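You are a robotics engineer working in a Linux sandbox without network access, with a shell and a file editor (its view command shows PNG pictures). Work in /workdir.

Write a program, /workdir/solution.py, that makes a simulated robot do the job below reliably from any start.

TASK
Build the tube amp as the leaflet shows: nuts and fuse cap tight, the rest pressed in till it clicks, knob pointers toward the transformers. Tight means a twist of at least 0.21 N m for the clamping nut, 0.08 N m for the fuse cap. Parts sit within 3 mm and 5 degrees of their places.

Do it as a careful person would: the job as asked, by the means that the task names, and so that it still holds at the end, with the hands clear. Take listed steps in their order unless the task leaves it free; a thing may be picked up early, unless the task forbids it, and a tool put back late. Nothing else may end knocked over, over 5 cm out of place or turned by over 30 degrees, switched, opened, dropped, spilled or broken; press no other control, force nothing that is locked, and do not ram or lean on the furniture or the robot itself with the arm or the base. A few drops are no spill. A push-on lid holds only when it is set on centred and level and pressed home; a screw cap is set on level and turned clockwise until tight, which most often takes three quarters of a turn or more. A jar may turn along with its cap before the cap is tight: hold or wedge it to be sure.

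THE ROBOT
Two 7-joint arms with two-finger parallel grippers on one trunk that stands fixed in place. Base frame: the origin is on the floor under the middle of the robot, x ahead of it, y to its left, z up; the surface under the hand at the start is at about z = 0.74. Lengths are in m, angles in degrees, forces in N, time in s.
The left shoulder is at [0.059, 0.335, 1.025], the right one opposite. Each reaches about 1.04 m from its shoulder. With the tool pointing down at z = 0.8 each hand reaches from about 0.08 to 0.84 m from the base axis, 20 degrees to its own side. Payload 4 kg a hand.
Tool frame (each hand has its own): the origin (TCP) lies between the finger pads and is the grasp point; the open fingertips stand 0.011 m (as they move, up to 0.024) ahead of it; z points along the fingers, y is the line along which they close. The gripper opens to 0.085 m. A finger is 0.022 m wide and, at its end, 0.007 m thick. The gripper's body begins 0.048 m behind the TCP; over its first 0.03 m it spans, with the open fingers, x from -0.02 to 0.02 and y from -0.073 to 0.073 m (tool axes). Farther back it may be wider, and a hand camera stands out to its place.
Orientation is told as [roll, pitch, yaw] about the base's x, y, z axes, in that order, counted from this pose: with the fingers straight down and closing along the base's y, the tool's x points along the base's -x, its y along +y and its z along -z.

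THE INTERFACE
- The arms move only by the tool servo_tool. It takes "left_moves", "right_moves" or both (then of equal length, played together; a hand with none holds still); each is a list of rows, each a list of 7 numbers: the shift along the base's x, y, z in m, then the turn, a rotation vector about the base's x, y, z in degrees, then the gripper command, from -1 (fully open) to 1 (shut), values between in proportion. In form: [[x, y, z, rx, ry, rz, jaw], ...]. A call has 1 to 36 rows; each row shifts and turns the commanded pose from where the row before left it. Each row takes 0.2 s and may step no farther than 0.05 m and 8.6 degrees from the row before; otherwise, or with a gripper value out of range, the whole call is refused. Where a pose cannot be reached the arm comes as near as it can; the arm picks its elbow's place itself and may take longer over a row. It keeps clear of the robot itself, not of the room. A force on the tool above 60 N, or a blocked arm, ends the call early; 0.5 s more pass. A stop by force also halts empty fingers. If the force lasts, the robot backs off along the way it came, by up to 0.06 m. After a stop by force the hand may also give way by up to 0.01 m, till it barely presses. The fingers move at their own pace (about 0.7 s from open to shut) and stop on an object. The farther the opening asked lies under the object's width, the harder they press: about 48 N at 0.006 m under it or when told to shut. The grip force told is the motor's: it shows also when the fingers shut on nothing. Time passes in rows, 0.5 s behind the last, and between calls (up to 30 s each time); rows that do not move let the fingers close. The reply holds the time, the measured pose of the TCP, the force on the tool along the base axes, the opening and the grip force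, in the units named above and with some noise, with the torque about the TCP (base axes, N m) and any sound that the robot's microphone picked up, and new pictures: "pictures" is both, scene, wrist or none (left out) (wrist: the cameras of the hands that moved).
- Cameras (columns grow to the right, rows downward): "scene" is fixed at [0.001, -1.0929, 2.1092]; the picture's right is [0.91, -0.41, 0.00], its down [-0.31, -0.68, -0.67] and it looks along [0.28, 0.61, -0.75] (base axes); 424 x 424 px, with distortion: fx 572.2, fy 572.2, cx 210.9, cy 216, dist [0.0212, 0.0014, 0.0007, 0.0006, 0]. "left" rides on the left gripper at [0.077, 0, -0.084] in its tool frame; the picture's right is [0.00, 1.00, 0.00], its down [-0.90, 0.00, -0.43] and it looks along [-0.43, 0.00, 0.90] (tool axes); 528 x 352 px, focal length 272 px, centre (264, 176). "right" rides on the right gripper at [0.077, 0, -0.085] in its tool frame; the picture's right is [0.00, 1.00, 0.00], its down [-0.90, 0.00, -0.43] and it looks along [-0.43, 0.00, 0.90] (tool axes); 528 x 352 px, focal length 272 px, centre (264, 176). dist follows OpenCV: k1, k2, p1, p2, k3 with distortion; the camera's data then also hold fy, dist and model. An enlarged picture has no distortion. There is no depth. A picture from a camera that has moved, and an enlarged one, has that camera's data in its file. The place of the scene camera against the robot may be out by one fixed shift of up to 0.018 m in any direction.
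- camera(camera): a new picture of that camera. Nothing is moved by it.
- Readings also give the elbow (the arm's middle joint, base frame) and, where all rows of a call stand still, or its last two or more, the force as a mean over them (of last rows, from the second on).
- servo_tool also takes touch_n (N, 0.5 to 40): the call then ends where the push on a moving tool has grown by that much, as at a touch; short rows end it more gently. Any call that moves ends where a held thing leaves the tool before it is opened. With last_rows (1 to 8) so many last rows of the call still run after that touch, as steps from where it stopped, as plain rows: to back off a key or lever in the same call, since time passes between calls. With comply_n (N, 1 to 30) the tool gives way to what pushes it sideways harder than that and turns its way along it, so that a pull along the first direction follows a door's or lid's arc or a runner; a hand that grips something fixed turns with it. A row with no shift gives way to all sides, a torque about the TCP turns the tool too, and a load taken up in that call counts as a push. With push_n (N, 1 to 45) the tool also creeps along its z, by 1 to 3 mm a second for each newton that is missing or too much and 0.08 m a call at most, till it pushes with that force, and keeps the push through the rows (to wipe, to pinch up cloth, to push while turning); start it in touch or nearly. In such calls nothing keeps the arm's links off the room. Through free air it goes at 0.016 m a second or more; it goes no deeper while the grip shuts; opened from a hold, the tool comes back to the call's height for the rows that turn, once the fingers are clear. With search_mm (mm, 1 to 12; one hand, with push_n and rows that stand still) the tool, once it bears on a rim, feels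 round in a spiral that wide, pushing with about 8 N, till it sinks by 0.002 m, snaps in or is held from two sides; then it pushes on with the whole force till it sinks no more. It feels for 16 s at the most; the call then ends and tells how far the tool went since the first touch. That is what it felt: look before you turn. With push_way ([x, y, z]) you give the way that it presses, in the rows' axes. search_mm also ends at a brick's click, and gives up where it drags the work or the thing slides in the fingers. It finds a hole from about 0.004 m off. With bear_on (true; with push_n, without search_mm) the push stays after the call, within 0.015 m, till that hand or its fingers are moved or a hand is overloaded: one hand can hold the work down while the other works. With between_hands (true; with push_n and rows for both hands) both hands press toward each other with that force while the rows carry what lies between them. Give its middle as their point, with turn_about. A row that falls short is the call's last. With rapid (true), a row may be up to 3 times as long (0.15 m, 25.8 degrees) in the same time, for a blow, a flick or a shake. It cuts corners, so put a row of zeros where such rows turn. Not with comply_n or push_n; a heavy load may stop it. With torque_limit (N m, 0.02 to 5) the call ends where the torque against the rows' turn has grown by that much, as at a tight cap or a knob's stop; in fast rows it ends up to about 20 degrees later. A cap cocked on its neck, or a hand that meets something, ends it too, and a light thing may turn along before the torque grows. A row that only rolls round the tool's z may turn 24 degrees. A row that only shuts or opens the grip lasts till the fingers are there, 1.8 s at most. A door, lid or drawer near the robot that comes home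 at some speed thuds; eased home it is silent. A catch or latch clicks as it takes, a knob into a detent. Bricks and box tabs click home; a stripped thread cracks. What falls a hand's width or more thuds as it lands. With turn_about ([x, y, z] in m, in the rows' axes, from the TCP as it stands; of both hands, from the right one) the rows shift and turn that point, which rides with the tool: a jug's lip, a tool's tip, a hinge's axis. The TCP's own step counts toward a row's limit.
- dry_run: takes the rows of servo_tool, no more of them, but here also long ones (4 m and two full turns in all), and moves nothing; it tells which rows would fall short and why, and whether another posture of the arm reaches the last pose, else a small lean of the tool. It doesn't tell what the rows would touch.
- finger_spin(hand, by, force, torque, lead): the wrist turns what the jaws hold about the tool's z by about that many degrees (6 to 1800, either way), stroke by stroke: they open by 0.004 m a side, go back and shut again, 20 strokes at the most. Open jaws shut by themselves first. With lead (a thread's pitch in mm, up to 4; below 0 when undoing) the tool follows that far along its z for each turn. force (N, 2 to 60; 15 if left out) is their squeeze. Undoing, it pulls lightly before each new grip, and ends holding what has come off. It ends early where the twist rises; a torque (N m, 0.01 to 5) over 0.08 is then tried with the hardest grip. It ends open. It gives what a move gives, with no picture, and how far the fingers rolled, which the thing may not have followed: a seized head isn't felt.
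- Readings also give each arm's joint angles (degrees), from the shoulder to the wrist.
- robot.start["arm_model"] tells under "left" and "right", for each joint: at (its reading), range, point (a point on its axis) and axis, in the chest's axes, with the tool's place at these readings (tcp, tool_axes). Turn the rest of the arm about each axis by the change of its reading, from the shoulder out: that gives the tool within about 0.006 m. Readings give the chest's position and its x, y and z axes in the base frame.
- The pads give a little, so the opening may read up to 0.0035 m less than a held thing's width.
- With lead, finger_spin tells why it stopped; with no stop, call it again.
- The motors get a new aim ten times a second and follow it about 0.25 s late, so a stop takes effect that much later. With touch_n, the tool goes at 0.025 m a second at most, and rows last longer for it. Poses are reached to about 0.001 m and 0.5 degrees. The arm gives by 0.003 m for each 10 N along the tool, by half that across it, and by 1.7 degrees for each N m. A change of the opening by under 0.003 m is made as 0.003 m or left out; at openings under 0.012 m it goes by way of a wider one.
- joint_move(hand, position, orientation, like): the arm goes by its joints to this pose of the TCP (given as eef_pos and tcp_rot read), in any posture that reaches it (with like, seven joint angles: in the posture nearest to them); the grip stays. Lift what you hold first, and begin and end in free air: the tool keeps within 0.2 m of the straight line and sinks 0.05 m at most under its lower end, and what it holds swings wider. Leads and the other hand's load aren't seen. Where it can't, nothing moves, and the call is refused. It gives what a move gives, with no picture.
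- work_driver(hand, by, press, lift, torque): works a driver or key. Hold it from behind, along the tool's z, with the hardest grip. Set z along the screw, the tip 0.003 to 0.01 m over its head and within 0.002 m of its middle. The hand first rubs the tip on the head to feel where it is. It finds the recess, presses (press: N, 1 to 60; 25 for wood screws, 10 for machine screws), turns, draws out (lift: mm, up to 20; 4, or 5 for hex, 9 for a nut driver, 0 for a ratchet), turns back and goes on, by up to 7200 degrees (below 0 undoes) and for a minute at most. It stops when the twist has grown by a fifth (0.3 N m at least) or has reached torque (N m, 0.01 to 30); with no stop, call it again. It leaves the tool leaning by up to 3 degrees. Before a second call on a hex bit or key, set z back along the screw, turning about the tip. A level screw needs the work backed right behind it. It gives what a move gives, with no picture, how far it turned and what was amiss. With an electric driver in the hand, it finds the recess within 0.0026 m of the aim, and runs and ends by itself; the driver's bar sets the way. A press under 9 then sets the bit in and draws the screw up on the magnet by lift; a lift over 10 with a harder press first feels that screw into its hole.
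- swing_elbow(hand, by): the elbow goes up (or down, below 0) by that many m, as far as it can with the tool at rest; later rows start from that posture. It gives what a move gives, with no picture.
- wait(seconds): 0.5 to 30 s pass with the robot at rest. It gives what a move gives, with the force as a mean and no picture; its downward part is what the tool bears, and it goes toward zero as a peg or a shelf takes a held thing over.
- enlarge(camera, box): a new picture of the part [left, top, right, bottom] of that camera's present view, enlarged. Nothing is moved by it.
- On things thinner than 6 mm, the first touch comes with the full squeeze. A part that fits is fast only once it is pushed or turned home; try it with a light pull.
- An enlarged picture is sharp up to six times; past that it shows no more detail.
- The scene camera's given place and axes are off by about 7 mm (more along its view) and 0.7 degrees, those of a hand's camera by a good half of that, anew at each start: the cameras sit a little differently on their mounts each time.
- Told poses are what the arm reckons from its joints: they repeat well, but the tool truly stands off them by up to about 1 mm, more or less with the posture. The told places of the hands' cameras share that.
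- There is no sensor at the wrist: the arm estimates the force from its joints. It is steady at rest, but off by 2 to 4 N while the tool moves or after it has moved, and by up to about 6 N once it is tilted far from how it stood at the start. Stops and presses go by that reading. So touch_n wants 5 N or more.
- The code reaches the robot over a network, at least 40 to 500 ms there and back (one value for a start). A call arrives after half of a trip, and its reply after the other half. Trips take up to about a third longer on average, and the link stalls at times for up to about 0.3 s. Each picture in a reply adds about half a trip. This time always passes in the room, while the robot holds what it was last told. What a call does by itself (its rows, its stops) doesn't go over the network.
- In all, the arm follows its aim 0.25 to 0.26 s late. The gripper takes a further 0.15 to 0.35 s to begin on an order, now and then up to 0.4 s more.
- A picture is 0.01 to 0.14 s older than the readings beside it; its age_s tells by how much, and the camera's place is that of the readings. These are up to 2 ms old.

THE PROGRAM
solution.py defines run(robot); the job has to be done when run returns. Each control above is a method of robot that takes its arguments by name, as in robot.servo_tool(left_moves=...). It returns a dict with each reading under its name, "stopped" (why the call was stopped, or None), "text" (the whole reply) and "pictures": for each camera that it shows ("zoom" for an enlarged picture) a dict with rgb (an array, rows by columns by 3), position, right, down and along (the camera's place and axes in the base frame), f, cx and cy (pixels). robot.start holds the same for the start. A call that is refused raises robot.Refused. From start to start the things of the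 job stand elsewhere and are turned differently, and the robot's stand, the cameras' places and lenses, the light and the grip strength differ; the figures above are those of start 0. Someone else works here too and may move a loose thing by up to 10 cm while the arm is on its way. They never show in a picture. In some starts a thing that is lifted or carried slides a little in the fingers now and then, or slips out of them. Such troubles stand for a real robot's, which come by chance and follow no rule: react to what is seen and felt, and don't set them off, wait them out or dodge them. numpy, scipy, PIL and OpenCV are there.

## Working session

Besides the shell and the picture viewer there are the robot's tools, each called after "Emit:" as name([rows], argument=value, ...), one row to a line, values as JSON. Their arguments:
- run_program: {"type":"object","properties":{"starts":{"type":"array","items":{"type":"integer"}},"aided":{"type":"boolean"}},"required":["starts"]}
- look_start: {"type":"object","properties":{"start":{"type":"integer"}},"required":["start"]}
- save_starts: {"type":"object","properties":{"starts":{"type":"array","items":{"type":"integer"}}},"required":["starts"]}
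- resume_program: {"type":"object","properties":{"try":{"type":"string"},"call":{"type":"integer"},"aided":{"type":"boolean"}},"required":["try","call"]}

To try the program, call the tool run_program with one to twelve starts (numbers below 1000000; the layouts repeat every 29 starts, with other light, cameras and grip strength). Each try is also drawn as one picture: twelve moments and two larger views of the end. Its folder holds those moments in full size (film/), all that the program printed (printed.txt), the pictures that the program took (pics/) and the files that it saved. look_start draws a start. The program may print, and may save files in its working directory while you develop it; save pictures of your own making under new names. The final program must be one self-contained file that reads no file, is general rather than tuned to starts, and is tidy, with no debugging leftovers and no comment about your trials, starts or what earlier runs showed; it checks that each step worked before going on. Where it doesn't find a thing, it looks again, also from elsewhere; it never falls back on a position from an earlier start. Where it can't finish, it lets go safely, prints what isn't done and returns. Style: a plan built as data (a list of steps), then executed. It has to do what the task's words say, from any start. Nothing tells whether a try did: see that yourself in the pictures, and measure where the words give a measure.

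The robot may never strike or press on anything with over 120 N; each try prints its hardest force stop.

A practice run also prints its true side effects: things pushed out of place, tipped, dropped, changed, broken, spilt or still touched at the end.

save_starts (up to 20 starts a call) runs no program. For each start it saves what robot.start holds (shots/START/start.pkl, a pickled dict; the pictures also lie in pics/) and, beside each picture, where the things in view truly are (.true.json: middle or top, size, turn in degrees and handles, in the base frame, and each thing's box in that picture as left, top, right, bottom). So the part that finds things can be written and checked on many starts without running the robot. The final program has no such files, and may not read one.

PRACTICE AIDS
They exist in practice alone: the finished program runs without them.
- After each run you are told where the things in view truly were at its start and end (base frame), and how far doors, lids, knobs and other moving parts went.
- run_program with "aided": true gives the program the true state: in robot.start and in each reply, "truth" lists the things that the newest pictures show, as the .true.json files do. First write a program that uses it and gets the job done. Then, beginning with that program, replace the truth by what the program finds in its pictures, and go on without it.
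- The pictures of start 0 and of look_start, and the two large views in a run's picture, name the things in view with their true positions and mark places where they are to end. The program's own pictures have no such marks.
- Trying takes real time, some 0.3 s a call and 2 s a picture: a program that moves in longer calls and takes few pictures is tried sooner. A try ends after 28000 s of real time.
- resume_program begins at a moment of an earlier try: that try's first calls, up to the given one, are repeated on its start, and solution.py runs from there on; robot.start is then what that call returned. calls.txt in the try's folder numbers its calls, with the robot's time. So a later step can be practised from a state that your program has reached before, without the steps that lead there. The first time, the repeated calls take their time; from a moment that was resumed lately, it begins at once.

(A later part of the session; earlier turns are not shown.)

Emit:
run_program(starts=[6,7,8,9,10,11,12,13,14,15,16,17], aided=true)

```text
start 6: the program ran to its end; ended at 156 s after 152 calls; force stops 0; side effects: none; picture: runs/009_start6/film.png
truly, at the start (base frame, m): ring transformer middle [0.581, 0.307, 0.765], turned -137.0 degrees; ring transformer middle [0.571, 0.159, 0.765], turned -100.0 degrees; cartridge fuse middle [0.646, 0.172, 0.768], turned -88.0 degrees; clamping nut middle [0.427, 0.341, 0.755], turned -135.0 degrees; can capacitor middle [0.666, -0.305, 0.766], turned -7.0 degrees; power tube middle [0.486, 0.272, 0.767], turned -8.0 degrees; small tube middle [0.399, 0.209, 0.75], turned 25.0 degrees; tube shield middle [0.784, -0.156, 0.754], turned 2.0 degrees; pointer knob middle [0.766, -0.314, 0.762], turned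 84.0 degrees; clamping nut middle [0.461, 0.094, 0.76], turned -140.0 degrees; can capacitor middle [0.514, -0.391, 0.766], turned 37.0 degrees; power tube middle [0.721, 0.174, 0.795], turned -88.0 degrees; small tube middle [0.644, 0.234, 0.784], turned -88.0 degrees; tube shield middle [0.473, -0.311, 0.766], turned 64.0 degrees; pointer knob middle [0.484, -0.08, 0.762], turned 65.0 degrees; rectifier tube middle [0.863, 0.253, 0.757], turned -168.0 degrees
truly, at the end (base frame, m): ring transformer middle [0.581, 0.307, 0.765], turned -137.0 degrees; ring transformer middle [0.571, 0.159, 0.765], turned -100.0 degrees; clamping nut middle [0.427, 0.341, 0.755], turned -135.0 degrees; can capacitor middle [0.666, -0.305, 0.766], turned -7.0 degrees; power tube middle [0.486, 0.272, 0.767], turned -8.0 degrees; small tube middle [0.399, 0.209, 0.75], turned 25.0 degrees; tube shield middle [0.784, -0.156, 0.754], turned 2.0 degrees; pointer knob middle [0.766, -0.314, 0.762], turned 84.0 degrees; clamping nut middle [0.461, 0.094, 0.76], turned -140.0 degrees; can capacitor middle [0.514, -0.391, 0.766], turned 37.0 degrees; power tube middle [0.721, 0.174, 0.795], turned -88.0 degrees; small tube middle [0.644, 0.234, 0.784], turned -88.0 degrees; tube shield middle [0.473, -0.311, 0.766], turned 64.0 degrees; pointer knob middle [0.484, -0.08, 0.762], turned 65.0 degrees; rectifier tube middle [0.863, 0.253, 0.757], turned -168.0 degrees; bridging link middle [0.648, -0.203, 0.758], turned 83.0 degrees
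done 256.50655221939087 155.5 169

start 7: the program ran to its end; ended at 155 s after 154 calls; force stops 0; side effects: none; picture: runs/009_start7/film.png
truly, at the start (base frame, m): ring transformer middle [0.499, 0.311, 0.765], turned 25.0 degrees; ring transformer middle [0.435, 0.217, 0.765], turned -123.0 degrees; cartridge fuse middle [0.566, 0.171, 0.768], turned -96.0 degrees; clamping nut middle [0.357, 0.255, 0.754], turned 32.0 degrees; can capacitor middle [0.507, -0.319, 0.766], turned 11.0 degrees; power tube middle [0.619, 0.337, 0.764], turned 138.0 degrees; small tube middle [0.408, 0.411, 0.75], turned 81.0 degrees; tube shield middle [0.392, -0.079, 0.766], turned -116.0 degrees; pointer knob middle [0.317, -0.287, 0.762], turned -19.0 degrees; clamping nut middle [0.358, 0.081, 0.76], turned -63.0 degrees; can capacitor middle [0.52, -0.206, 0.766], turned -101.0 degrees; power tube middle [0.416, 0.132, 0.767], turned -77.0 degrees; small tube middle [0.573, 0.233, 0.784], turned -96.0 degrees; tube shield middle [0.321, -0.34, 0.766], turned 115.0 degrees; pointer knob middle [0.602, -0.227, 0.762], turned -117.0 degrees; rectifier tube middle [0.604, 0.224, 0.77], turned -165.0 degrees
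truly, at the end (base frame, m): ring transformer middle [0.499, 0.311, 0.765], turned 25.0 degrees; ring transformer middle [0.435, 0.217, 0.765], turned -123.0 degrees; clamping nut middle [0.357, 0.255, 0.754], turned 32.0 degrees; can capacitor middle [0.507, -0.319, 0.766], turned 11.0 degrees; power tube middle [0.619, 0.337, 0.764], turned 138.0 degrees; tube shield middle [0.392, -0.079, 0.766], turned -116.0 degrees; pointer knob middle [0.317, -0.287, 0.762], turned -19.0 degrees; clamping nut middle [0.358, 0.081, 0.76], turned -63.0 degrees; can capacitor middle [0.52, -0.206, 0.766], turned -101.0 degrees; power tube middle [0.416, 0.132, 0.767], turned -77.0 degrees; small tube middle [0.573, 0.233, 0.784], turned -96.0 degrees; tube shield middle [0.321, -0.34, 0.766], turned 115.0 degrees; pointer knob middle [0.602, -0.227, 0.762], turned -117.0 degrees; rectifier tube middle [0.604, 0.224, 0.77], turned -165.0 degrees; fuse cap middle [0.391, -0.025, 0.765], turned -45.0 degrees; lamp jewel middle [0.4, -0.344, 0.76], turned -21.0 degrees
done 250.90539717674255 154.8 171

start 8: the program ran to its end; ended at 160 s after 118 calls; force stops 0; side effects: none; picture: runs/009_start8/film.png
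truly, at the start (base frame, m): ring transformer middle [0.353, 0.398, 0.761], turned -142.0 degrees; ring transformer middle [0.427, 0.25, 0.765], turned 134.0 degrees; cartridge fuse middle [0.49, 0.232, 0.768], turned -86.0 degrees; clamping nut middle [0.282, 0.389, 0.754], turned 163.0 degrees; can capacitor middle [0.362, -0.027, 0.766], turned 168.0 degrees; power tube middle [0.494, 0.453, 0.755], turned -89.0 degrees; small tube middle [0.417, 0.319, 0.762], turned 121.0 degrees; tube shield middle [0.521, -0.307, 0.766], turned -89.0 degrees; pointer knob middle [0.418, -0.354, 0.754], turned -144.0 degrees; clamping nut middle [0.336, 0.165, 0.76], turned 24.0 degrees; can capacitor middle [0.376, -0.315, 0.766], turned 12.0 degrees; power tube middle [0.342, 0.061, 0.767], turned -104.0 degrees; small tube middle [0.646, 0.28, 0.75], turned 158.0 degrees; tube shield middle [0.327, -0.105, 0.766], turned 18.0 degrees; pointer knob middle [0.605, -0.185, 0.762], turned 88.0 degrees; rectifier tube middle [0.56, 0.3, 0.802], turned -86.0 degrees
truly, at the end (base frame, m): ring transformer middle [0.353, 0.398, 0.761], turned -142.0 degrees; ring transformer middle [0.427, 0.25, 0.765], turned 134.0 degrees; clamping nut middle [0.282, 0.389, 0.754], turned 163.0 degrees; can capacitor middle [0.362, -0.027, 0.766], turned 168.0 degrees; power tube middle [0.494, 0.453, 0.755], turned -89.0 degrees; small tube middle [0.417, 0.319, 0.762], turned 121.0 degrees; tube shield middle [0.521, -0.307, 0.766], turned -89.0 degrees; pointer knob middle [0.418, -0.354, 0.754], turned -144.0 degrees; clamping nut middle [0.336, 0.165, 0.76], turned 24.0 degrees; can capacitor middle [0.376, -0.315, 0.766], turned 12.0 degrees; power tube middle [0.342, 0.061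, 0.767], turned -104.0 degrees; tube shield middle [0.327, -0.105, 0.766], turned 18.0 degrees; pointer knob middle [0.605, -0.185, 0.762], turned 88.0 degrees; rectifier tube middle [0.56, 0.3, 0.802], turned -86.0 degrees; fuse cap middle [0.389, -0.251, 0.765], turned 125.0 degrees; lamp jewel middle [0.331, -0.216, 0.76], turned -133.0 degrees
done 249.48796725273132 159.4 122

start 9: the program ran to its end; ended at 210 s after 148 calls; force stops 0; side effects: none; picture: runs/009_start9/film.png
truly, at the start (base frame, m): ring transformer middle [0.364, 0.308, 0.765], turned 122.0 degrees; ring transformer middle [0.314, 0.152, 0.765], turned 179.0 degrees; cartridge fuse middle [0.474, 0.204, 0.768], turned -87.0 degrees; clamping nut middle [0.279, 0.276, 0.76], turned -93.0 degrees; can capacitor middle [0.57, -0.189, 0.766], turned -35.0 degrees; power tube middle [0.543, 0.331, 0.795], turned -87.0 degrees; tube shield middle [0.34, -0.3, 0.766], turned -42.0 degrees; pointer knob middle [0.601, -0.314, 0.762], turned -20.0 degrees; clamping nut middle [0.414, 0.193, 0.76], turned -151.0 degrees; can capacitor middle [0.333, -0.353, 0.766], turned -81.0 degrees; power tube middle [0.401, 0.241, 0.767], turned -122.0 degrees; small tube middle [0.628, 0.372, 0.75], turned -144.0 degrees; tube shield middle [0.659, -0.281, 0.754], turned -20.0 degrees; pointer knob middle [0.379, -0.313, 0.762], turned -97.0 degrees; rectifier tube middle [0.65, 0.306, 0.757], turned -144.0 degrees; fuse cap middle [0.319, -0.131, 0.765], turned -88.0 degrees
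truly, at the end (base frame, m): cartridge fuse middle [0.474, 0.204, 0.768], turned -87.0 degrees; can capacitor middle [0.57, -0.189, 0.766], turned -35.0 degrees; power tube middle [0.543, 0.331, 0.795], turned -87.0 degrees; tube shield middle [0.34, -0.3, 0.766], turned -42.0 degrees; pointer knob middle [0.601, -0.314, 0.762], turned -20.0 degrees; clamping nut middle [0.414, 0.193, 0.76], turned -151.0 degrees; can capacitor middle [0.333, -0.353, 0.766], turned -81.0 degrees; power tube middle [0.401, 0.241, 0.767], turned -122.0 degrees; small tube middle [0.628, 0.372, 0.75], turned -144.0 degrees; tube shield middle [0.659, -0.281, 0.754], turned -20.0 degrees; pointer knob middle [0.379, -0.313, 0.762], turned -97.0 degrees; rectifier tube middle [0.65, 0.306, 0.757], turned -144.0 degrees; fuse cap middle [0.319, -0.131, 0.765], turned -88.0 degrees; lamp jewel middle [0.399, -0.263, 0.76], turned 91.0 degrees; bridging link middle [0.332, -0.03, 0.758], turned 117.0 degrees; amplifier chassis middle [0.468, 0.003, 0.795], turned -87.0 degrees
done 315.28989028930664 207.6 165

start 10: the program ran to its end; ended at 176 s after 155 calls; force stops 0; side effects: none; picture: runs/009_start10/film.png
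truly, at the start (base frame, m): ring transformer middle [0.452, 0.251, 0.765], turned 110.0 degrees; ring transformer middle [0.321, -0.034, 0.761], turned 40.0 degrees; cartridge fuse middle [0.522, 0.163, 0.768], turned -85.0 degrees; clamping nut middle [0.337, 0.252, 0.76], turned 29.0 degrees; can capacitor middle [0.642, -0.354, 0.776], turned -85.0 degrees; power tube middle [0.747, 0.262, 0.754], turned 6.0 degrees; small tube middle [0.511, 0.286, 0.784], turned -85.0 degrees; tube shield middle [0.456, -0.34, 0.766], turned 36.0 degrees; pointer knob middle [0.38, -0.221, 0.762], turned 22.0 degrees; clamping nut middle [0.298, 0.139, 0.754], turned 88.0 degrees; can capacitor middle [0.389, -0.407, 0.766], turned -26.0 degrees; power tube middle [0.686, -0.013, 0.755], turned 4.0 degrees; small tube middle [0.645, 0.323, 0.75], turned -17.0 degrees; tube shield middle [0.379, -0.126, 0.766], turned -95.0 degrees; pointer knob middle [0.334, -0.333, 0.754], turned 93.0 degrees; rectifier tube middle [0.591, 0.231, 0.802], turned -85.0 degrees
truly, at the end (base frame, m): ring transformer middle [0.452, 0.251, 0.765], turned 110.0 degrees; ring transformer middle [0.321, -0.034, 0.761], turned 40.0 degrees; cartridge fuse middle [0.522, 0.163, 0.768], turned -85.0 degrees; can capacitor middle [0.642, -0.354, 0.776], turned -85.0 degrees; power tube middle [0.747, 0.262, 0.754], turned 6.0 degrees; small tube middle [0.511, 0.286, 0.784], turned -85.0 degrees; tube shield middle [0.456, -0.34, 0.766], turned 36.0 degrees; pointer knob middle [0.38, -0.221, 0.762], turned 22.0 degrees; can capacitor middle [0.389, -0.407, 0.766], turned -26.0 degrees; power tube middle [0.686, -0.013, 0.755], turned 4.0 degrees; small tube middle [0.645, 0.323, 0.75],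 turned -17.0 degrees; tube shield middle [0.379, -0.126, 0.766], turned -95.0 degrees; pointer knob middle [0.334, -0.333, 0.754], turned 93.0 degrees; rectifier tube middle [0.591, 0.231, 0.802], turned -85.0 degrees; fuse cap middle [0.676, -0.296, 0.765], turned -51.0 degrees; lamp jewel middle [0.598, -0.312, 0.76], turned -80.0 degrees
done 283.7648847103119 175.0 172

start 11: the program ran to its end; ended at 177 s after 153 calls; force stops 0; side effects: none; picture: runs/009_start11/film.png
truly, at the start (base frame, m): ring transformer middle [0.506, 0.239, 0.765], turned -96.0 degrees; ring transformer middle [0.353, 0.055, 0.763], turned 113.0 degrees; cartridge fuse middle [0.574, 0.119, 0.768], turned -96.0 degrees; clamping nut middle [0.547, 0.296, 0.753], turned -166.0 degrees; can capacitor middle [0.507, -0.464, 0.754], turned -38.0 degrees; power tube middle [0.426, 0.285, 0.766], turned -157.0 degrees; small tube middle [0.573, 0.363, 0.75], turned -71.0 degrees; tube shield middle [0.406, -0.087, 0.766], turned -41.0 degrees; pointer knob middle [0.565, -0.33, 0.762], turned -153.0 degrees; clamping nut middle [0.359, 0.137, 0.754], turned -26.0 degrees; can capacitor middle [0.424, -0.314, 0.766], turned 60.0 degrees; power tube middle [0.463, 0.142, 0.767], turned 6.0 degrees; small tube middle [0.58, 0.181, 0.784], turned -96.0 degrees; tube shield middle [0.332, -0.325, 0.766], turned -31.0 degrees; pointer knob middle [0.356, -0.212, 0.762], turned -43.0 degrees; rectifier tube middle [0.628, 0.316, 0.758], turned 110.0 degrees
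truly, at the end (base frame, m): ring transformer middle [0.506, 0.239, 0.765], turned -96.0 degrees; ring transformer middle [0.353, 0.055, 0.763], turned 113.0 degrees; cartridge fuse middle [0.574, 0.119, 0.768], turned -96.0 degrees; clamping nut middle [0.547, 0.296, 0.753], turned -166.0 degrees; can capacitor middle [0.507, -0.464, 0.754], turned -38.0 degrees; power tube middle [0.426, 0.285, 0.766], turned -157.0 degrees; small tube middle [0.573, 0.363, 0.75], turned -71.0 degrees; tube shield middle [0.406, -0.087, 0.766], turned -41.0 degrees; pointer knob middle [0.565, -0.33, 0.762], turned -153.0 degrees; clamping nut middle [0.359, 0.137, 0.754], turned -26.0 degrees; can capacitor middle [0.424, -0.314, 0.766], turned 60.0 degrees; power tube middle [0.463, 0.142, 0.767], turned 6.0 degrees; small tube middle [0.58, 0.181, 0.784], turned -96.0 degrees; tube shield middle [0.332, -0.325, 0.766], turned -31.0 degrees; pointer knob middle [0.356, -0.212, 0.762], turned -43.0 degrees; rectifier tube middle [0.628, 0.316, 0.758], turned 110.0 degrees
done 283.1387448310852 175.9 170

start 12: the program ran to its end; ended at 189 s after 148 calls; force stops 0; side effects: none; picture: runs/009_start12/film.png
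truly, at the start (base frame, m): ring transformer middle [0.442, 0.468, 0.765], turned -34.0 degrees; ring transformer middle [0.399, 0.315, 0.765], turned -31.0 degrees; cartridge fuse middle [0.545, 0.32, 0.768], turned -83.0 degrees; clamping nut middle [0.334, 0.474, 0.754], turned -177.0 degrees; can capacitor middle [0.447, -0.228, 0.766], turned -1.0 degrees; power tube middle [0.693, 0.46, 0.755], turned -3.0 degrees; small tube middle [0.531, 0.443, 0.784], turned -83.0 degrees; tube shield middle [0.61, -0.198, 0.766], turned -169.0 degrees; pointer knob middle [0.723, -0.105, 0.756], turned 133.0 degrees; clamping nut middle [0.336, 0.201, 0.748], turned -87.0 degrees; can capacitor middle [0.383, -0.037, 0.766], turned -44.0 degrees; power tube middle [0.402, 0.202, 0.766], turned -38.0 degrees; small tube middle [0.389, 0.379, 0.762], turned -51.0 degrees; tube shield middle [0.546, -0.229, 0.766], turned -26.0 degrees; pointer knob middle [0.483, -0.101, 0.762], turned -137.0 degrees; rectifier tube middle [0.613, 0.39, 0.802], turned -83.0 degrees
truly, at the end (base frame, m): clamping nut middle [0.334, 0.474, 0.754], turned -177.0 degrees; can capacitor middle [0.447, -0.228, 0.766], turned -1.0 degrees; power tube middle [0.693, 0.46, 0.755], turned -3.0 degrees; small tube middle [0.531, 0.443, 0.784], turned -83.0 degrees; tube shield middle [0.61, -0.198, 0.766], turned -169.0 degrees; pointer knob middle [0.723, -0.105, 0.756], turned 133.0 degrees; clamping nut middle [0.336, 0.201, 0.748], turned -87.0 degrees; can capacitor middle [0.383, -0.037, 0.766], turned -44.0 degrees; power tube middle [0.402, 0.202, 0.766], turned -38.0 degrees; tube shield middle [0.546, -0.229, 0.766], turned -26.0 degrees; pointer knob middle [0.483, -0.101,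 0.762], turned -137.0 degrees; rectifier tube middle [0.613, 0.39, 0.802], turned -83.0 degrees; fuse cap middle [0.714, -0.171, 0.765], turned -35.0 degrees; lamp jewel middle [0.623, -0.158, 0.76], turned 10.0 degrees; amplifier chassis middle [0.554, 0.119, 0.795], turned -83.0 degrees; leaflet middle [0.834, 0.119, 0.873], turned -83.0 degrees
done 289.5957007408142 187.5 165

start 13: the program ran to its end; ended at 166 s after 146 calls; force stops 0; side effects: none; picture: runs/009_start13/film.png
truly, at the start (base frame, m): ring transformer middle [0.533, 0.191, 0.765], turned 116.0 degrees; ring transformer middle [0.396, 0.017, 0.765], turned -71.0 degrees; cartridge fuse middle [0.584, 0.081, 0.768], turned -94.0 degrees; clamping nut middle [0.399, 0.233, 0.76], turned -117.0 degrees; can capacitor middle [0.473, -0.298, 0.766], turned 49.0 degrees; power tube middle [0.629, 0.284, 0.755], turned 53.0 degrees; small tube middle [0.586, 0.278, 0.75], turned -133.0 degrees; tube shield middle [0.671, -0.217, 0.765], turned -60.0 degrees; pointer knob middle [0.43, -0.152, 0.762], turned 168.0 degrees; clamping nut middle [0.406, -0.054, 0.76], turned -87.0 degrees; can capacitor middle [0.473, -0.399, 0.766], turned -100.0 degrees; power tube middle [0.659, 0.075, 0.795], turned -94.0 degrees; small tube middle [0.464, 0.237, 0.762], turned -78.0 degrees; tube shield middle [0.653, -0.315, 0.766], turned 46.0 degrees; pointer knob middle [0.326, -0.399, 0.754], turned 84.0 degrees; rectifier tube middle [0.663, 0.137, 0.802], turned -94.0 degrees
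truly, at the end (base frame, m): ring transformer middle [0.533, 0.191, 0.765], turned 116.0 degrees; ring transformer middle [0.396, 0.017, 0.765], turned -71.0 degrees; cartridge fuse middle [0.584, 0.081, 0.768], turned -94.0 degrees; can capacitor middle [0.473, -0.298, 0.766], turned 49.0 degrees; power tube middle [0.629, 0.284, 0.755], turned 53.0 degrees; small tube middle [0.586, 0.278, 0.75], turned -133.0 degrees; tube shield middle [0.671, -0.217, 0.765], turned -60.0 degrees; pointer knob middle [0.43, -0.152, 0.762], turned 168.0 degrees; clamping nut middle [0.406, -0.054, 0.76], turned -87.0 degrees; can capacitor middle [0.473, -0.399, 0.766], turned -100.0 degrees; power tube middle [0.659, 0.075, 0.795], turned -94.0 degrees; small tube middle [0.464, 0.237, 0.762], turned -78.0 degrees; tube shield middle [0.653, -0.315, 0.766], turned 46.0 degrees; pointer knob middle [0.326, -0.399, 0.754], turned 84.0 degrees; rectifier tube middle [0.663, 0.137, 0.802], turned -94.0 degrees; fuse cap middle [0.359, -0.459, 0.765], turned 158.0 degrees
STOP stopped in row 8 (left hand): the arm was blocked (upper arm on someth
done 267.58256435394287 165.0 162

start 14: the program ran to its end; ended at 246 s after 153 calls; force stops 0; side effects: none; picture: runs/009_start14/film.png
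truly, at the start (base frame, m): ring transformer middle [0.251, 0.25, 0.765], turned 14.0 degrees; ring transformer middle [0.288, 0.021, 0.765], turned 110.0 degrees; cartridge fuse middle [0.452, 0.119, 0.768], turned -88.0 degrees; clamping nut middle [0.264, 0.165, 0.76], turned -108.0 degrees; can capacitor middle [0.344, -0.385, 0.766], turned -97.0 degrees; power tube middle [0.522, 0.246, 0.795], turned -88.0 degrees; small tube middle [0.545, 0.372, 0.75], turned 76.0 degrees; tube shield middle [0.346, -0.431, 0.766], turned 104.0 degrees; pointer knob middle [0.36, -0.264, 0.762], turned -150.0 degrees; clamping nut middle [0.264, -0.065, 0.76], turned -92.0 degrees; can capacitor middle [0.456, -0.348, 0.766], turned 83.0 degrees; power tube middle [0.378, 0.109, 0.767], turned -11.0 degrees; small tube middle [0.45, 0.181, 0.784], turned -88.0 degrees; tube shield middle [0.538, -0.335, 0.766], turned -33.0 degrees; pointer knob middle [0.565, -0.122, 0.762], turned 166.0 degrees; rectifier tube middle [0.525, 0.184, 0.802], turned -88.0 degrees
truly, at the end (base frame, m): ring transformer middle [0.251, 0.25, 0.765], turned 14.0 degrees; ring transformer middle [0.288, 0.021, 0.765], turned 110.0 degrees; cartridge fuse middle [0.452, 0.119, 0.768], turned -88.0 degrees; clamping nut middle [0.264, 0.165, 0.76], turned -108.0 degrees; can capacitor middle [0.344, -0.385, 0.766], turned -97.0 degrees; power tube middle [0.522, 0.246, 0.795], turned -88.0 degrees; small tube middle [0.545, 0.372, 0.75], turned 76.0 degrees; tube shield middle [0.346, -0.431, 0.766], turned 104.0 degrees; pointer knob middle [0.36, -0.264, 0.762], turned -150.0 degrees; clamping nut middle [0.264, -0.065, 0.76], turned -92.0 degrees; can capacitor middle [0.456, -0.348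, 0.766], turned 83.0 degrees; power tube middle [0.378, 0.109, 0.767], turned -11.0 degrees; small tube middle [0.45, 0.181, 0.784], turned -88.0 degrees; tube shield middle [0.538, -0.335, 0.766], turned -33.0 degrees; pointer knob middle [0.565, -0.122, 0.762], turned 166.0 degrees; rectifier tube middle [0.525, 0.184, 0.802], turned -88.0 degrees
done 362.1062400341034 243.1 170

start 15: the program ran to its end; ended at 164 s after 147 calls; force stops 0; side effects: none; picture: runs/009_start15/film.png
truly, at the start (base frame, m): ring transformer middle [0.502, 0.251, 0.765], turned -95.0 degrees; ring transformer middle [0.349, 0.023, 0.765], turned -58.0 degrees; cartridge fuse middle [0.556, 0.181, 0.768], turned -94.0 degrees; clamping nut middle [0.391, 0.363, 0.754], turned -173.0 degrees; can capacitor middle [0.703, -0.42, 0.754], turned -59.0 degrees; power tube middle [0.72, 0.371, 0.755], turned -139.0 degrees; small tube middle [0.563, 0.305, 0.784], turned -94.0 degrees; tube shield middle [0.38, -0.455, 0.754], turned -127.0 degrees; pointer knob middle [0.31, -0.278, 0.756], turned 0.0 degrees; clamping nut middle [0.374, 0.095, 0.76], turned 55.0 degrees; can capacitor middle [0.467, -0.284, 0.766], turned -30.0 degrees; power tube middle [0.45, 0.178, 0.767], turned 79.0 degrees; small tube middle [0.408, 0.27, 0.762], turned 167.0 degrees; tube shield middle [0.365, -0.247, 0.766], turned -127.0 degrees; pointer knob middle [0.402, -0.056, 0.762], turned 71.0 degrees; rectifier tube middle [0.629, 0.236, 0.781], turned -85.0 degrees
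truly, at the end (base frame, m): ring transformer middle [0.502, 0.251, 0.765], turned -95.0 degrees; ring transformer middle [0.349, 0.023, 0.765], turned -58.0 degrees; clamping nut middle [0.391, 0.363, 0.754], turned -173.0 degrees; can capacitor middle [0.703, -0.42, 0.754], turned -59.0 degrees; power tube middle [0.72, 0.371, 0.755], turned -139.0 degrees; small tube middle [0.563, 0.305, 0.784], turned -94.0 degrees; tube shield middle [0.38, -0.455, 0.754], turned -127.0 degrees; clamping nut middle [0.374, 0.095, 0.76], turned 55.0 degrees; can capacitor middle [0.467, -0.284, 0.766], turned -30.0 degrees; power tube middle [0.45, 0.178, 0.767], turned 79.0 degrees; small tube middle [0.408, 0.27, 0.762], turned 167.0 degrees; pointer knob middle [0.402, -0.056, 0.762], turned 71.0 degrees; rectifier tube middle [0.629, 0.236, 0.781], turned -85.0 degrees; fuse cap middle [0.378, -0.338, 0.765], turned -166.0 degrees; lamp jewel middle [0.485, -0.333, 0.76], turned 105.0 degrees; bridging link middle [0.453, -0.193, 0.758], turned 132.0 degrees
done 264.708904504776 164.0 164

start 16: the program ran to its end; ended at 179 s after 154 calls; force stops 0; side effects: none; picture: runs/009_start16/film.png
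truly, at the start (base frame, m): ring transformer middle [0.467, 0.259, 0.765], turned 172.0 degrees; ring transformer middle [0.354, 0.154, 0.765], turned 30.0 degrees; cartridge fuse middle [0.558, 0.16, 0.768], turned -93.0 degrees; clamping nut middle [0.375, 0.246, 0.76], turned 1.0 degrees; can capacitor middle [0.634, -0.246, 0.766], turned 32.0 degrees; power tube middle [0.64, 0.279, 0.795], turned -93.0 degrees; small tube middle [0.405, 0.319, 0.762], turned -125.0 degrees; tube shield middle [0.573, -0.222, 0.766], turned 167.0 degrees; pointer knob middle [0.373, -0.162, 0.762], turned 10.0 degrees; clamping nut middle [0.407, 0.034, 0.76], turned -57.0 degrees; can capacitor middle [0.394, -0.414, 0.76], turned -7.0 degrees; power tube middle [0.707, -0.024, 0.754], turned 179.0 degrees; small tube middle [0.348, 0.313, 0.757], turned 103.0 degrees; tube shield middle [0.694, -0.3, 0.753], turned 14.0 degrees; pointer knob middle [0.38, -0.224, 0.762], turned -137.0 degrees; rectifier tube middle [0.637, 0.217, 0.802], turned -93.0 degrees
truly, at the end (base frame, m): ring transformer middle [0.467, 0.259, 0.765], turned 172.0 degrees; ring transformer middle [0.354, 0.154, 0.765], turned 30.0 degrees; clamping nut middle [0.375, 0.246, 0.76], turned 1.0 degrees; can capacitor middle [0.634, -0.246, 0.766], turned 32.0 degrees; power tube middle [0.64, 0.279, 0.795], turned -93.0 degrees; small tube middle [0.405, 0.319, 0.762], turned -125.0 degrees; tube shield middle [0.573, -0.222, 0.766], turned 167.0 degrees; pointer knob middle [0.373, -0.162, 0.762], turned 10.0 degrees; clamping nut middle [0.407, 0.034, 0.76], turned -57.0 degrees; can capacitor middle [0.394, -0.414, 0.76], turned -7.0 degrees; power tube middle [0.707, -0.024, 0.754],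 turned 179.0 degrees; small tube middle [0.348, 0.313, 0.757], turned 103.0 degrees; tube shield middle [0.694, -0.3, 0.753], turned 14.0 degrees; pointer knob middle [0.38, -0.224, 0.762], turned -137.0 degrees; rectifier tube middle [0.637, 0.217, 0.802], turned -93.0 degrees; fuse cap middle [0.337, -0.306, 0.765], turned 117.0 degrees
done 279.91829681396484 177.5 171

start 17: the program ran to its end; ended at 212 s after 147 calls; force stops 0; side effects: none; picture: runs/009_start17/film.png
truly, at the start (base frame, m): ring transformer middle [0.415, 0.388, 0.765], turned -87.0 degrees; ring transformer middle [0.419, 0.293, 0.765], turned -87.0 degrees; cartridge fuse middle [0.5, 0.28, 0.768], turned -87.0 degrees; clamping nut middle [0.319, 0.443, 0.754], turned -53.0 degrees; can capacitor middle [0.335, -0.25, 0.766], turned -34.0 degrees; power tube middle [0.569, 0.407, 0.795], turned -87.0 degrees; small tube middle [0.494, 0.404, 0.784], turned -87.0 degrees; tube shield middle [0.344, 0.058, 0.766], turned -50.0 degrees; pointer knob middle [0.34, -0.073, 0.762], turned -106.0 degrees; clamping nut middle [0.304, 0.307, 0.76], turned 106.0 degrees; can capacitor middle [0.345, -0.019, 0.766], turned -158.0 degrees; power tube middle [0.307, 0.208, 0.766], turned 28.0 degrees; small tube middle [0.497, 0.342, 0.784], turned -87.0 degrees; tube shield middle [0.41, -0.239, 0.766], turned -108.0 degrees; pointer knob middle [0.496, -0.178, 0.762], turned 128.0 degrees; rectifier tube middle [0.347, 0.374, 0.77], turned 11.0 degrees
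truly, at the end (base frame, m): ring transformer middle [0.415, 0.388, 0.765], turned -87.0 degrees; ring transformer middle [0.419, 0.293, 0.765], turned -87.0 degrees; clamping nut middle [0.319, 0.443, 0.754], turned -53.0 degrees; can capacitor middle [0.335, -0.25, 0.766], turned -34.0 degrees; power tube middle [0.569, 0.407, 0.795], turned -87.0 degrees; small tube middle [0.494, 0.404, 0.784], turned -87.0 degrees; tube shield middle [0.344, 0.058, 0.766], turned -50.0 degrees; pointer knob middle [0.34, -0.073, 0.762], turned -106.0 degrees; can capacitor middle [0.345, -0.019, 0.766], turned -158.0 degrees; small tube middle [0.497, 0.342, 0.784], turned -87.0 degrees; tube shield middle [0.41, -0.239, 0.766], turned -108.0 degrees; pointer knob middle [0.496, -0.178, 0.762], turned 128.0 degrees; rectifier tube middle [0.347, 0.374, 0.77], turned 11.0 degrees; fuse cap middle [0.293, -0.169, 0.752], turned -90.0 degrees; lamp jewel middle [0.403, -0.105, 0.76], turned 116.0 degrees; bridging link middle [0.45, -0.286, 0.758], turned 161.0 degrees
done 316.17405247688293 210.8 162
```

```bash
cd /workdir; ls; ls runs | head -50; cat ex.py
```

```text
__pycache__
collect1.py
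ex.py
pics
runs
shots
solution.py
start0
tools
003_start14
004_start14
005_start14
006_start14
006_start17
006_start8
007_start0
007_start1
007_start2
007_start3
007_start4
007_start5
008_start1
009_start10
009_start11
009_start12
009_start13
009_start14
009_start15
009_start16
009_start17
009_start6
009_start7
009_start8
009_start9
"""exploration helpers"""
import numpy as np, pickle, time
from scipy.spatial.transform import Rotation as Rot
R0=np.diag([-1.,1,-1])
def rpy2R(rpy): return Rot.from_euler('xyz',rpy,degrees=True).as_matrix()@R0
def R2rpy(R): return Rot.from_matrix(R@R0).as_euler('xyz',degrees=True)
def Rz(a): return Rot.from_euler('z',a,degrees=True).as_matrix()
def Ry(a): return Rot.from_euler('y',a,degrees=True).as_matrix()
def Rx(a): return Rot.from_euler('x',a,degrees=True).as_matrix()
CAMP=np.array([0.077,0,-0.0845])
CAMR=np.array([[0,1,0],[-0.903,0,-0.4296],[-0.4296,0,0.903]]).T
class Ex:
    def __init__(s,robot):
        s.r=robot; s.last=robot.start; s.shots=[]
        s.jaw={h:(-1 if s.last[h+'_width']>0.083 else 1) for h in('left','right')}
    def pose(s,h): return np.array(s.last[h+'_eef_pos']),rpy2R(s.last[h+'_tcp_rot'])
    def call(s,name,**k):
        t=time.time()
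        r=getattr(s.r,name)(**k)
        if 'left_eef_pos' in r: s.last=r
        return r
    def move(s,h,p,R=None,jaw=None,step=0.04,turn=7,**k):
        p0,Ra=s.pose(h)
        if R is None: R=Ra
        if jaw is not None: s.jaw[h]=jaw
        d=np.array(p)-p0; w=Rot.from_matrix(R@Ra.T).as_rotvec(degrees=True)
        n=int(max(1,np.ceil(np.linalg.norm(d)/step),np.ceil(np.linalg.norm(w)/turn)))
        rows=[[*map(float,d/n),*map(float,w/n),s.jaw[h]]]*n
        while rows:
            r=s.call('servo_tool',**{h+'_moves':rows[:36]},**k); rows=rows[36:]
            if r['stopped']: print('STOP',r['stopped']); break
        return r
    def grip(s,h,w):
        s.jaw[h]=float(np.clip(1-2*w/0.085,-1,1))
        return s.call('servo_tool',**{h+'_moves':[[0,0,0,0,0,0,s.jaw[h]]]})
    def lookat(s,h,T,dist,yaw,tilt,side=0):
        """camera looks at T; tilt=0: camera axis vertical"""
        R=Rz(yaw)@Rx(side)@Ry(25.44-tilt)@R0
        c=np.array(T)-R@CAMR[:,2]*dist
        return s.move(h,c-R@CAMP,R)
    def snap(s,h,T=None,size=None,tag='',box=None):
        p,R=s.pose(h) if h!='scene' else (None,None)
        if T is None and box is None: r=s.r.camera(camera=h); pic=r['pictures'][h]
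        else:
            if box is None:
                q=CAMR.T@(R.T@(np.array(T)-p)-CAMP)
                u,v=264+272.3*q[0]/q[2],176+272.3*q[1]/q[2]
                hh=max(30,min(176,272.3*size/2/q[2])); ww=hh*1.5
                u=np.clip(u,ww,528-ww);v=np.clip(v,hh,352-hh)
                box=[int(u-ww),int(v-hh),int(u+ww),int(v+hh)]
            r=s.r.enlarge(camera=h,box=box); pic=r['pictures']['zoom']
        d=dict(pic);d.update(tag=tag,hand=h,tp=p,tR=R,box=box,truth=r.get('truth'),width=s.last.get(h+'_width'),joints=s.last.get(h+'_joint angles'))
        s.shots.append(d); return d
    def save(s,name='shots.pkl'): pickle.dump(s.shots,open(name,'wb'))

LIM=np.array([175,126,175,145,175,117,175.])
L1,L2,L3=0.4208,0.3143,0.3095
def zyz(M,sg):
    b=np.arccos(np.clip(M[:,2,2],-1,1))*sg
    a=np.arctan2(M[:,1,2]*sg,M[:,0,2]*sg); c=np.arctan2(M[:,2,1]*sg,-M[:,2,0]*sg)
    return np.degrees(np.stack([a,b,c],1))
def ik(h,p,R,sw=np.arange(-100,101,5.)):
    s=1 if h=='left' else -1
    S=np.array([0.06,0.33*s,1.0247]); W=np.array(p)-L3*R[:,2]; D=W-S; d=np.linalg.norm(D)
    if d>L1+L2-0.004 or d<0.25: return np.zeros((0,7)),np.zeros((0,3)),W,np.zeros(0)
    w=D/d; up=np.array([0,0,1.])-w*w[2]; up/=np.linalg.norm(up); sd=np.cross(up,w)*s
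    a=(L1**2-L2**2+d*d)/(2*d); r=np.sqrt(L1**2-a*a); ph=np.radians(sw)[:,None]
    E=S+a*w+r*(np.cos(ph)*up+np.sin(ph)*sd)
    u=(E-S)/L1; v=(W-E)/L2; n=np.cross(u,v); n/=np.linalg.norm(n,axis=1)[:,None]
    q4=np.degrees(np.arccos((u*v).sum(1)))
    Ru=np.stack([np.cross(n,u),n,u],2); Rf=np.stack([np.cross(n,v),n,v],2)
    M=Rf.transpose(0,2,1)@R@np.diag([-1.,-1,1])
    Q=[]
    for s2 in (1,-1):
        A=zyz(Ru,1);B=zyz(M,s2)
        Q.append(np.stack([-s*A[:,0],A[:,1],s*A[:,2],q4,s*B[:,0],B[:,1],s*B[:,2]],1))
    return np.vstack(Q),np.vstack([E,E]),W,np.r_[sw,sw]
def best(h,p,R):
    Q,E,W,sw=ik(h,p,R)
    if not len(Q): return None
    mg=(LIM-np.abs(Q)).min(1)
    c=np.abs(sw-15)*0.3+np.maximum(0,25-mg)*4+(Q[:,5]<0)*20
    k=np.argmin(c)
    return Q[k] if mg[k]>3 else None
def go(s,h,p,R):
    q=best(h,p,R)
    if q is None: print('no ik',h,p); return None
    try: return s.call('joint_move',hand=h,position=[*map(float,p)],orientation=[*map(float,R2rpy(R))],like=[*map(float,q)])
    except s.r.Refused as x: print('refused',x); return None
def viewpose(T,dist,yaw,tilt,row=130):
    """camera sees T at image row `row`; tilt: of the sight line from vertical"""
    off=np.degrees(np.arctan((176-row)/272.3))
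    R=Rz(yaw)@Ry(25.44-off-tilt)@R0
    ray=R@CAMR@np.array([0,(row-176)/272.3,1]); ray/=np.linalg.norm(ray)
    return np.array(T)-ray*dist-R@CAMP,R
Ex.go=go
def fk(q,s):
    R=np.eye(3);p=np.array([.06,.33*s,1.0247]);P=[];A=[]
    for i,(k,sg,l) in enumerate([(2,-s,0),(1,1,0),(2,s,L1),(1,1,0),(2,s,L2),(1,1,0),(2,s,L3)]):
        P.append(p);A.append(R[:,k]*sg);a=np.radians(q[i])*sg;c,n=np.cos(a),np.sin(a)
        R=R@(np.array([[c,-n,0],[n,c,0],[0,0,1]]) if k==2 else np.array([[c,0,n],[0,1,0],[-n,0,c]]));p=p+R[:,2]*l
    A=np.array(A);P=np.array(P);return p,P,np.vstack([np.cross(A,p-P).T,A.T])
def follow(q,s,rows):
    q=np.array(q,float);out=[]
    for r in rows:
        d=np.r_[r[:3],np.radians(r[3:6])]/2
        for k in range(2):
            p,P,J=fk(q,s);q=q+np.degrees(J.T@np.linalg.solve(J@J.T+1e-5*np.eye(6),d))
        out.append((q,P[3],P[5]))
    return out
```

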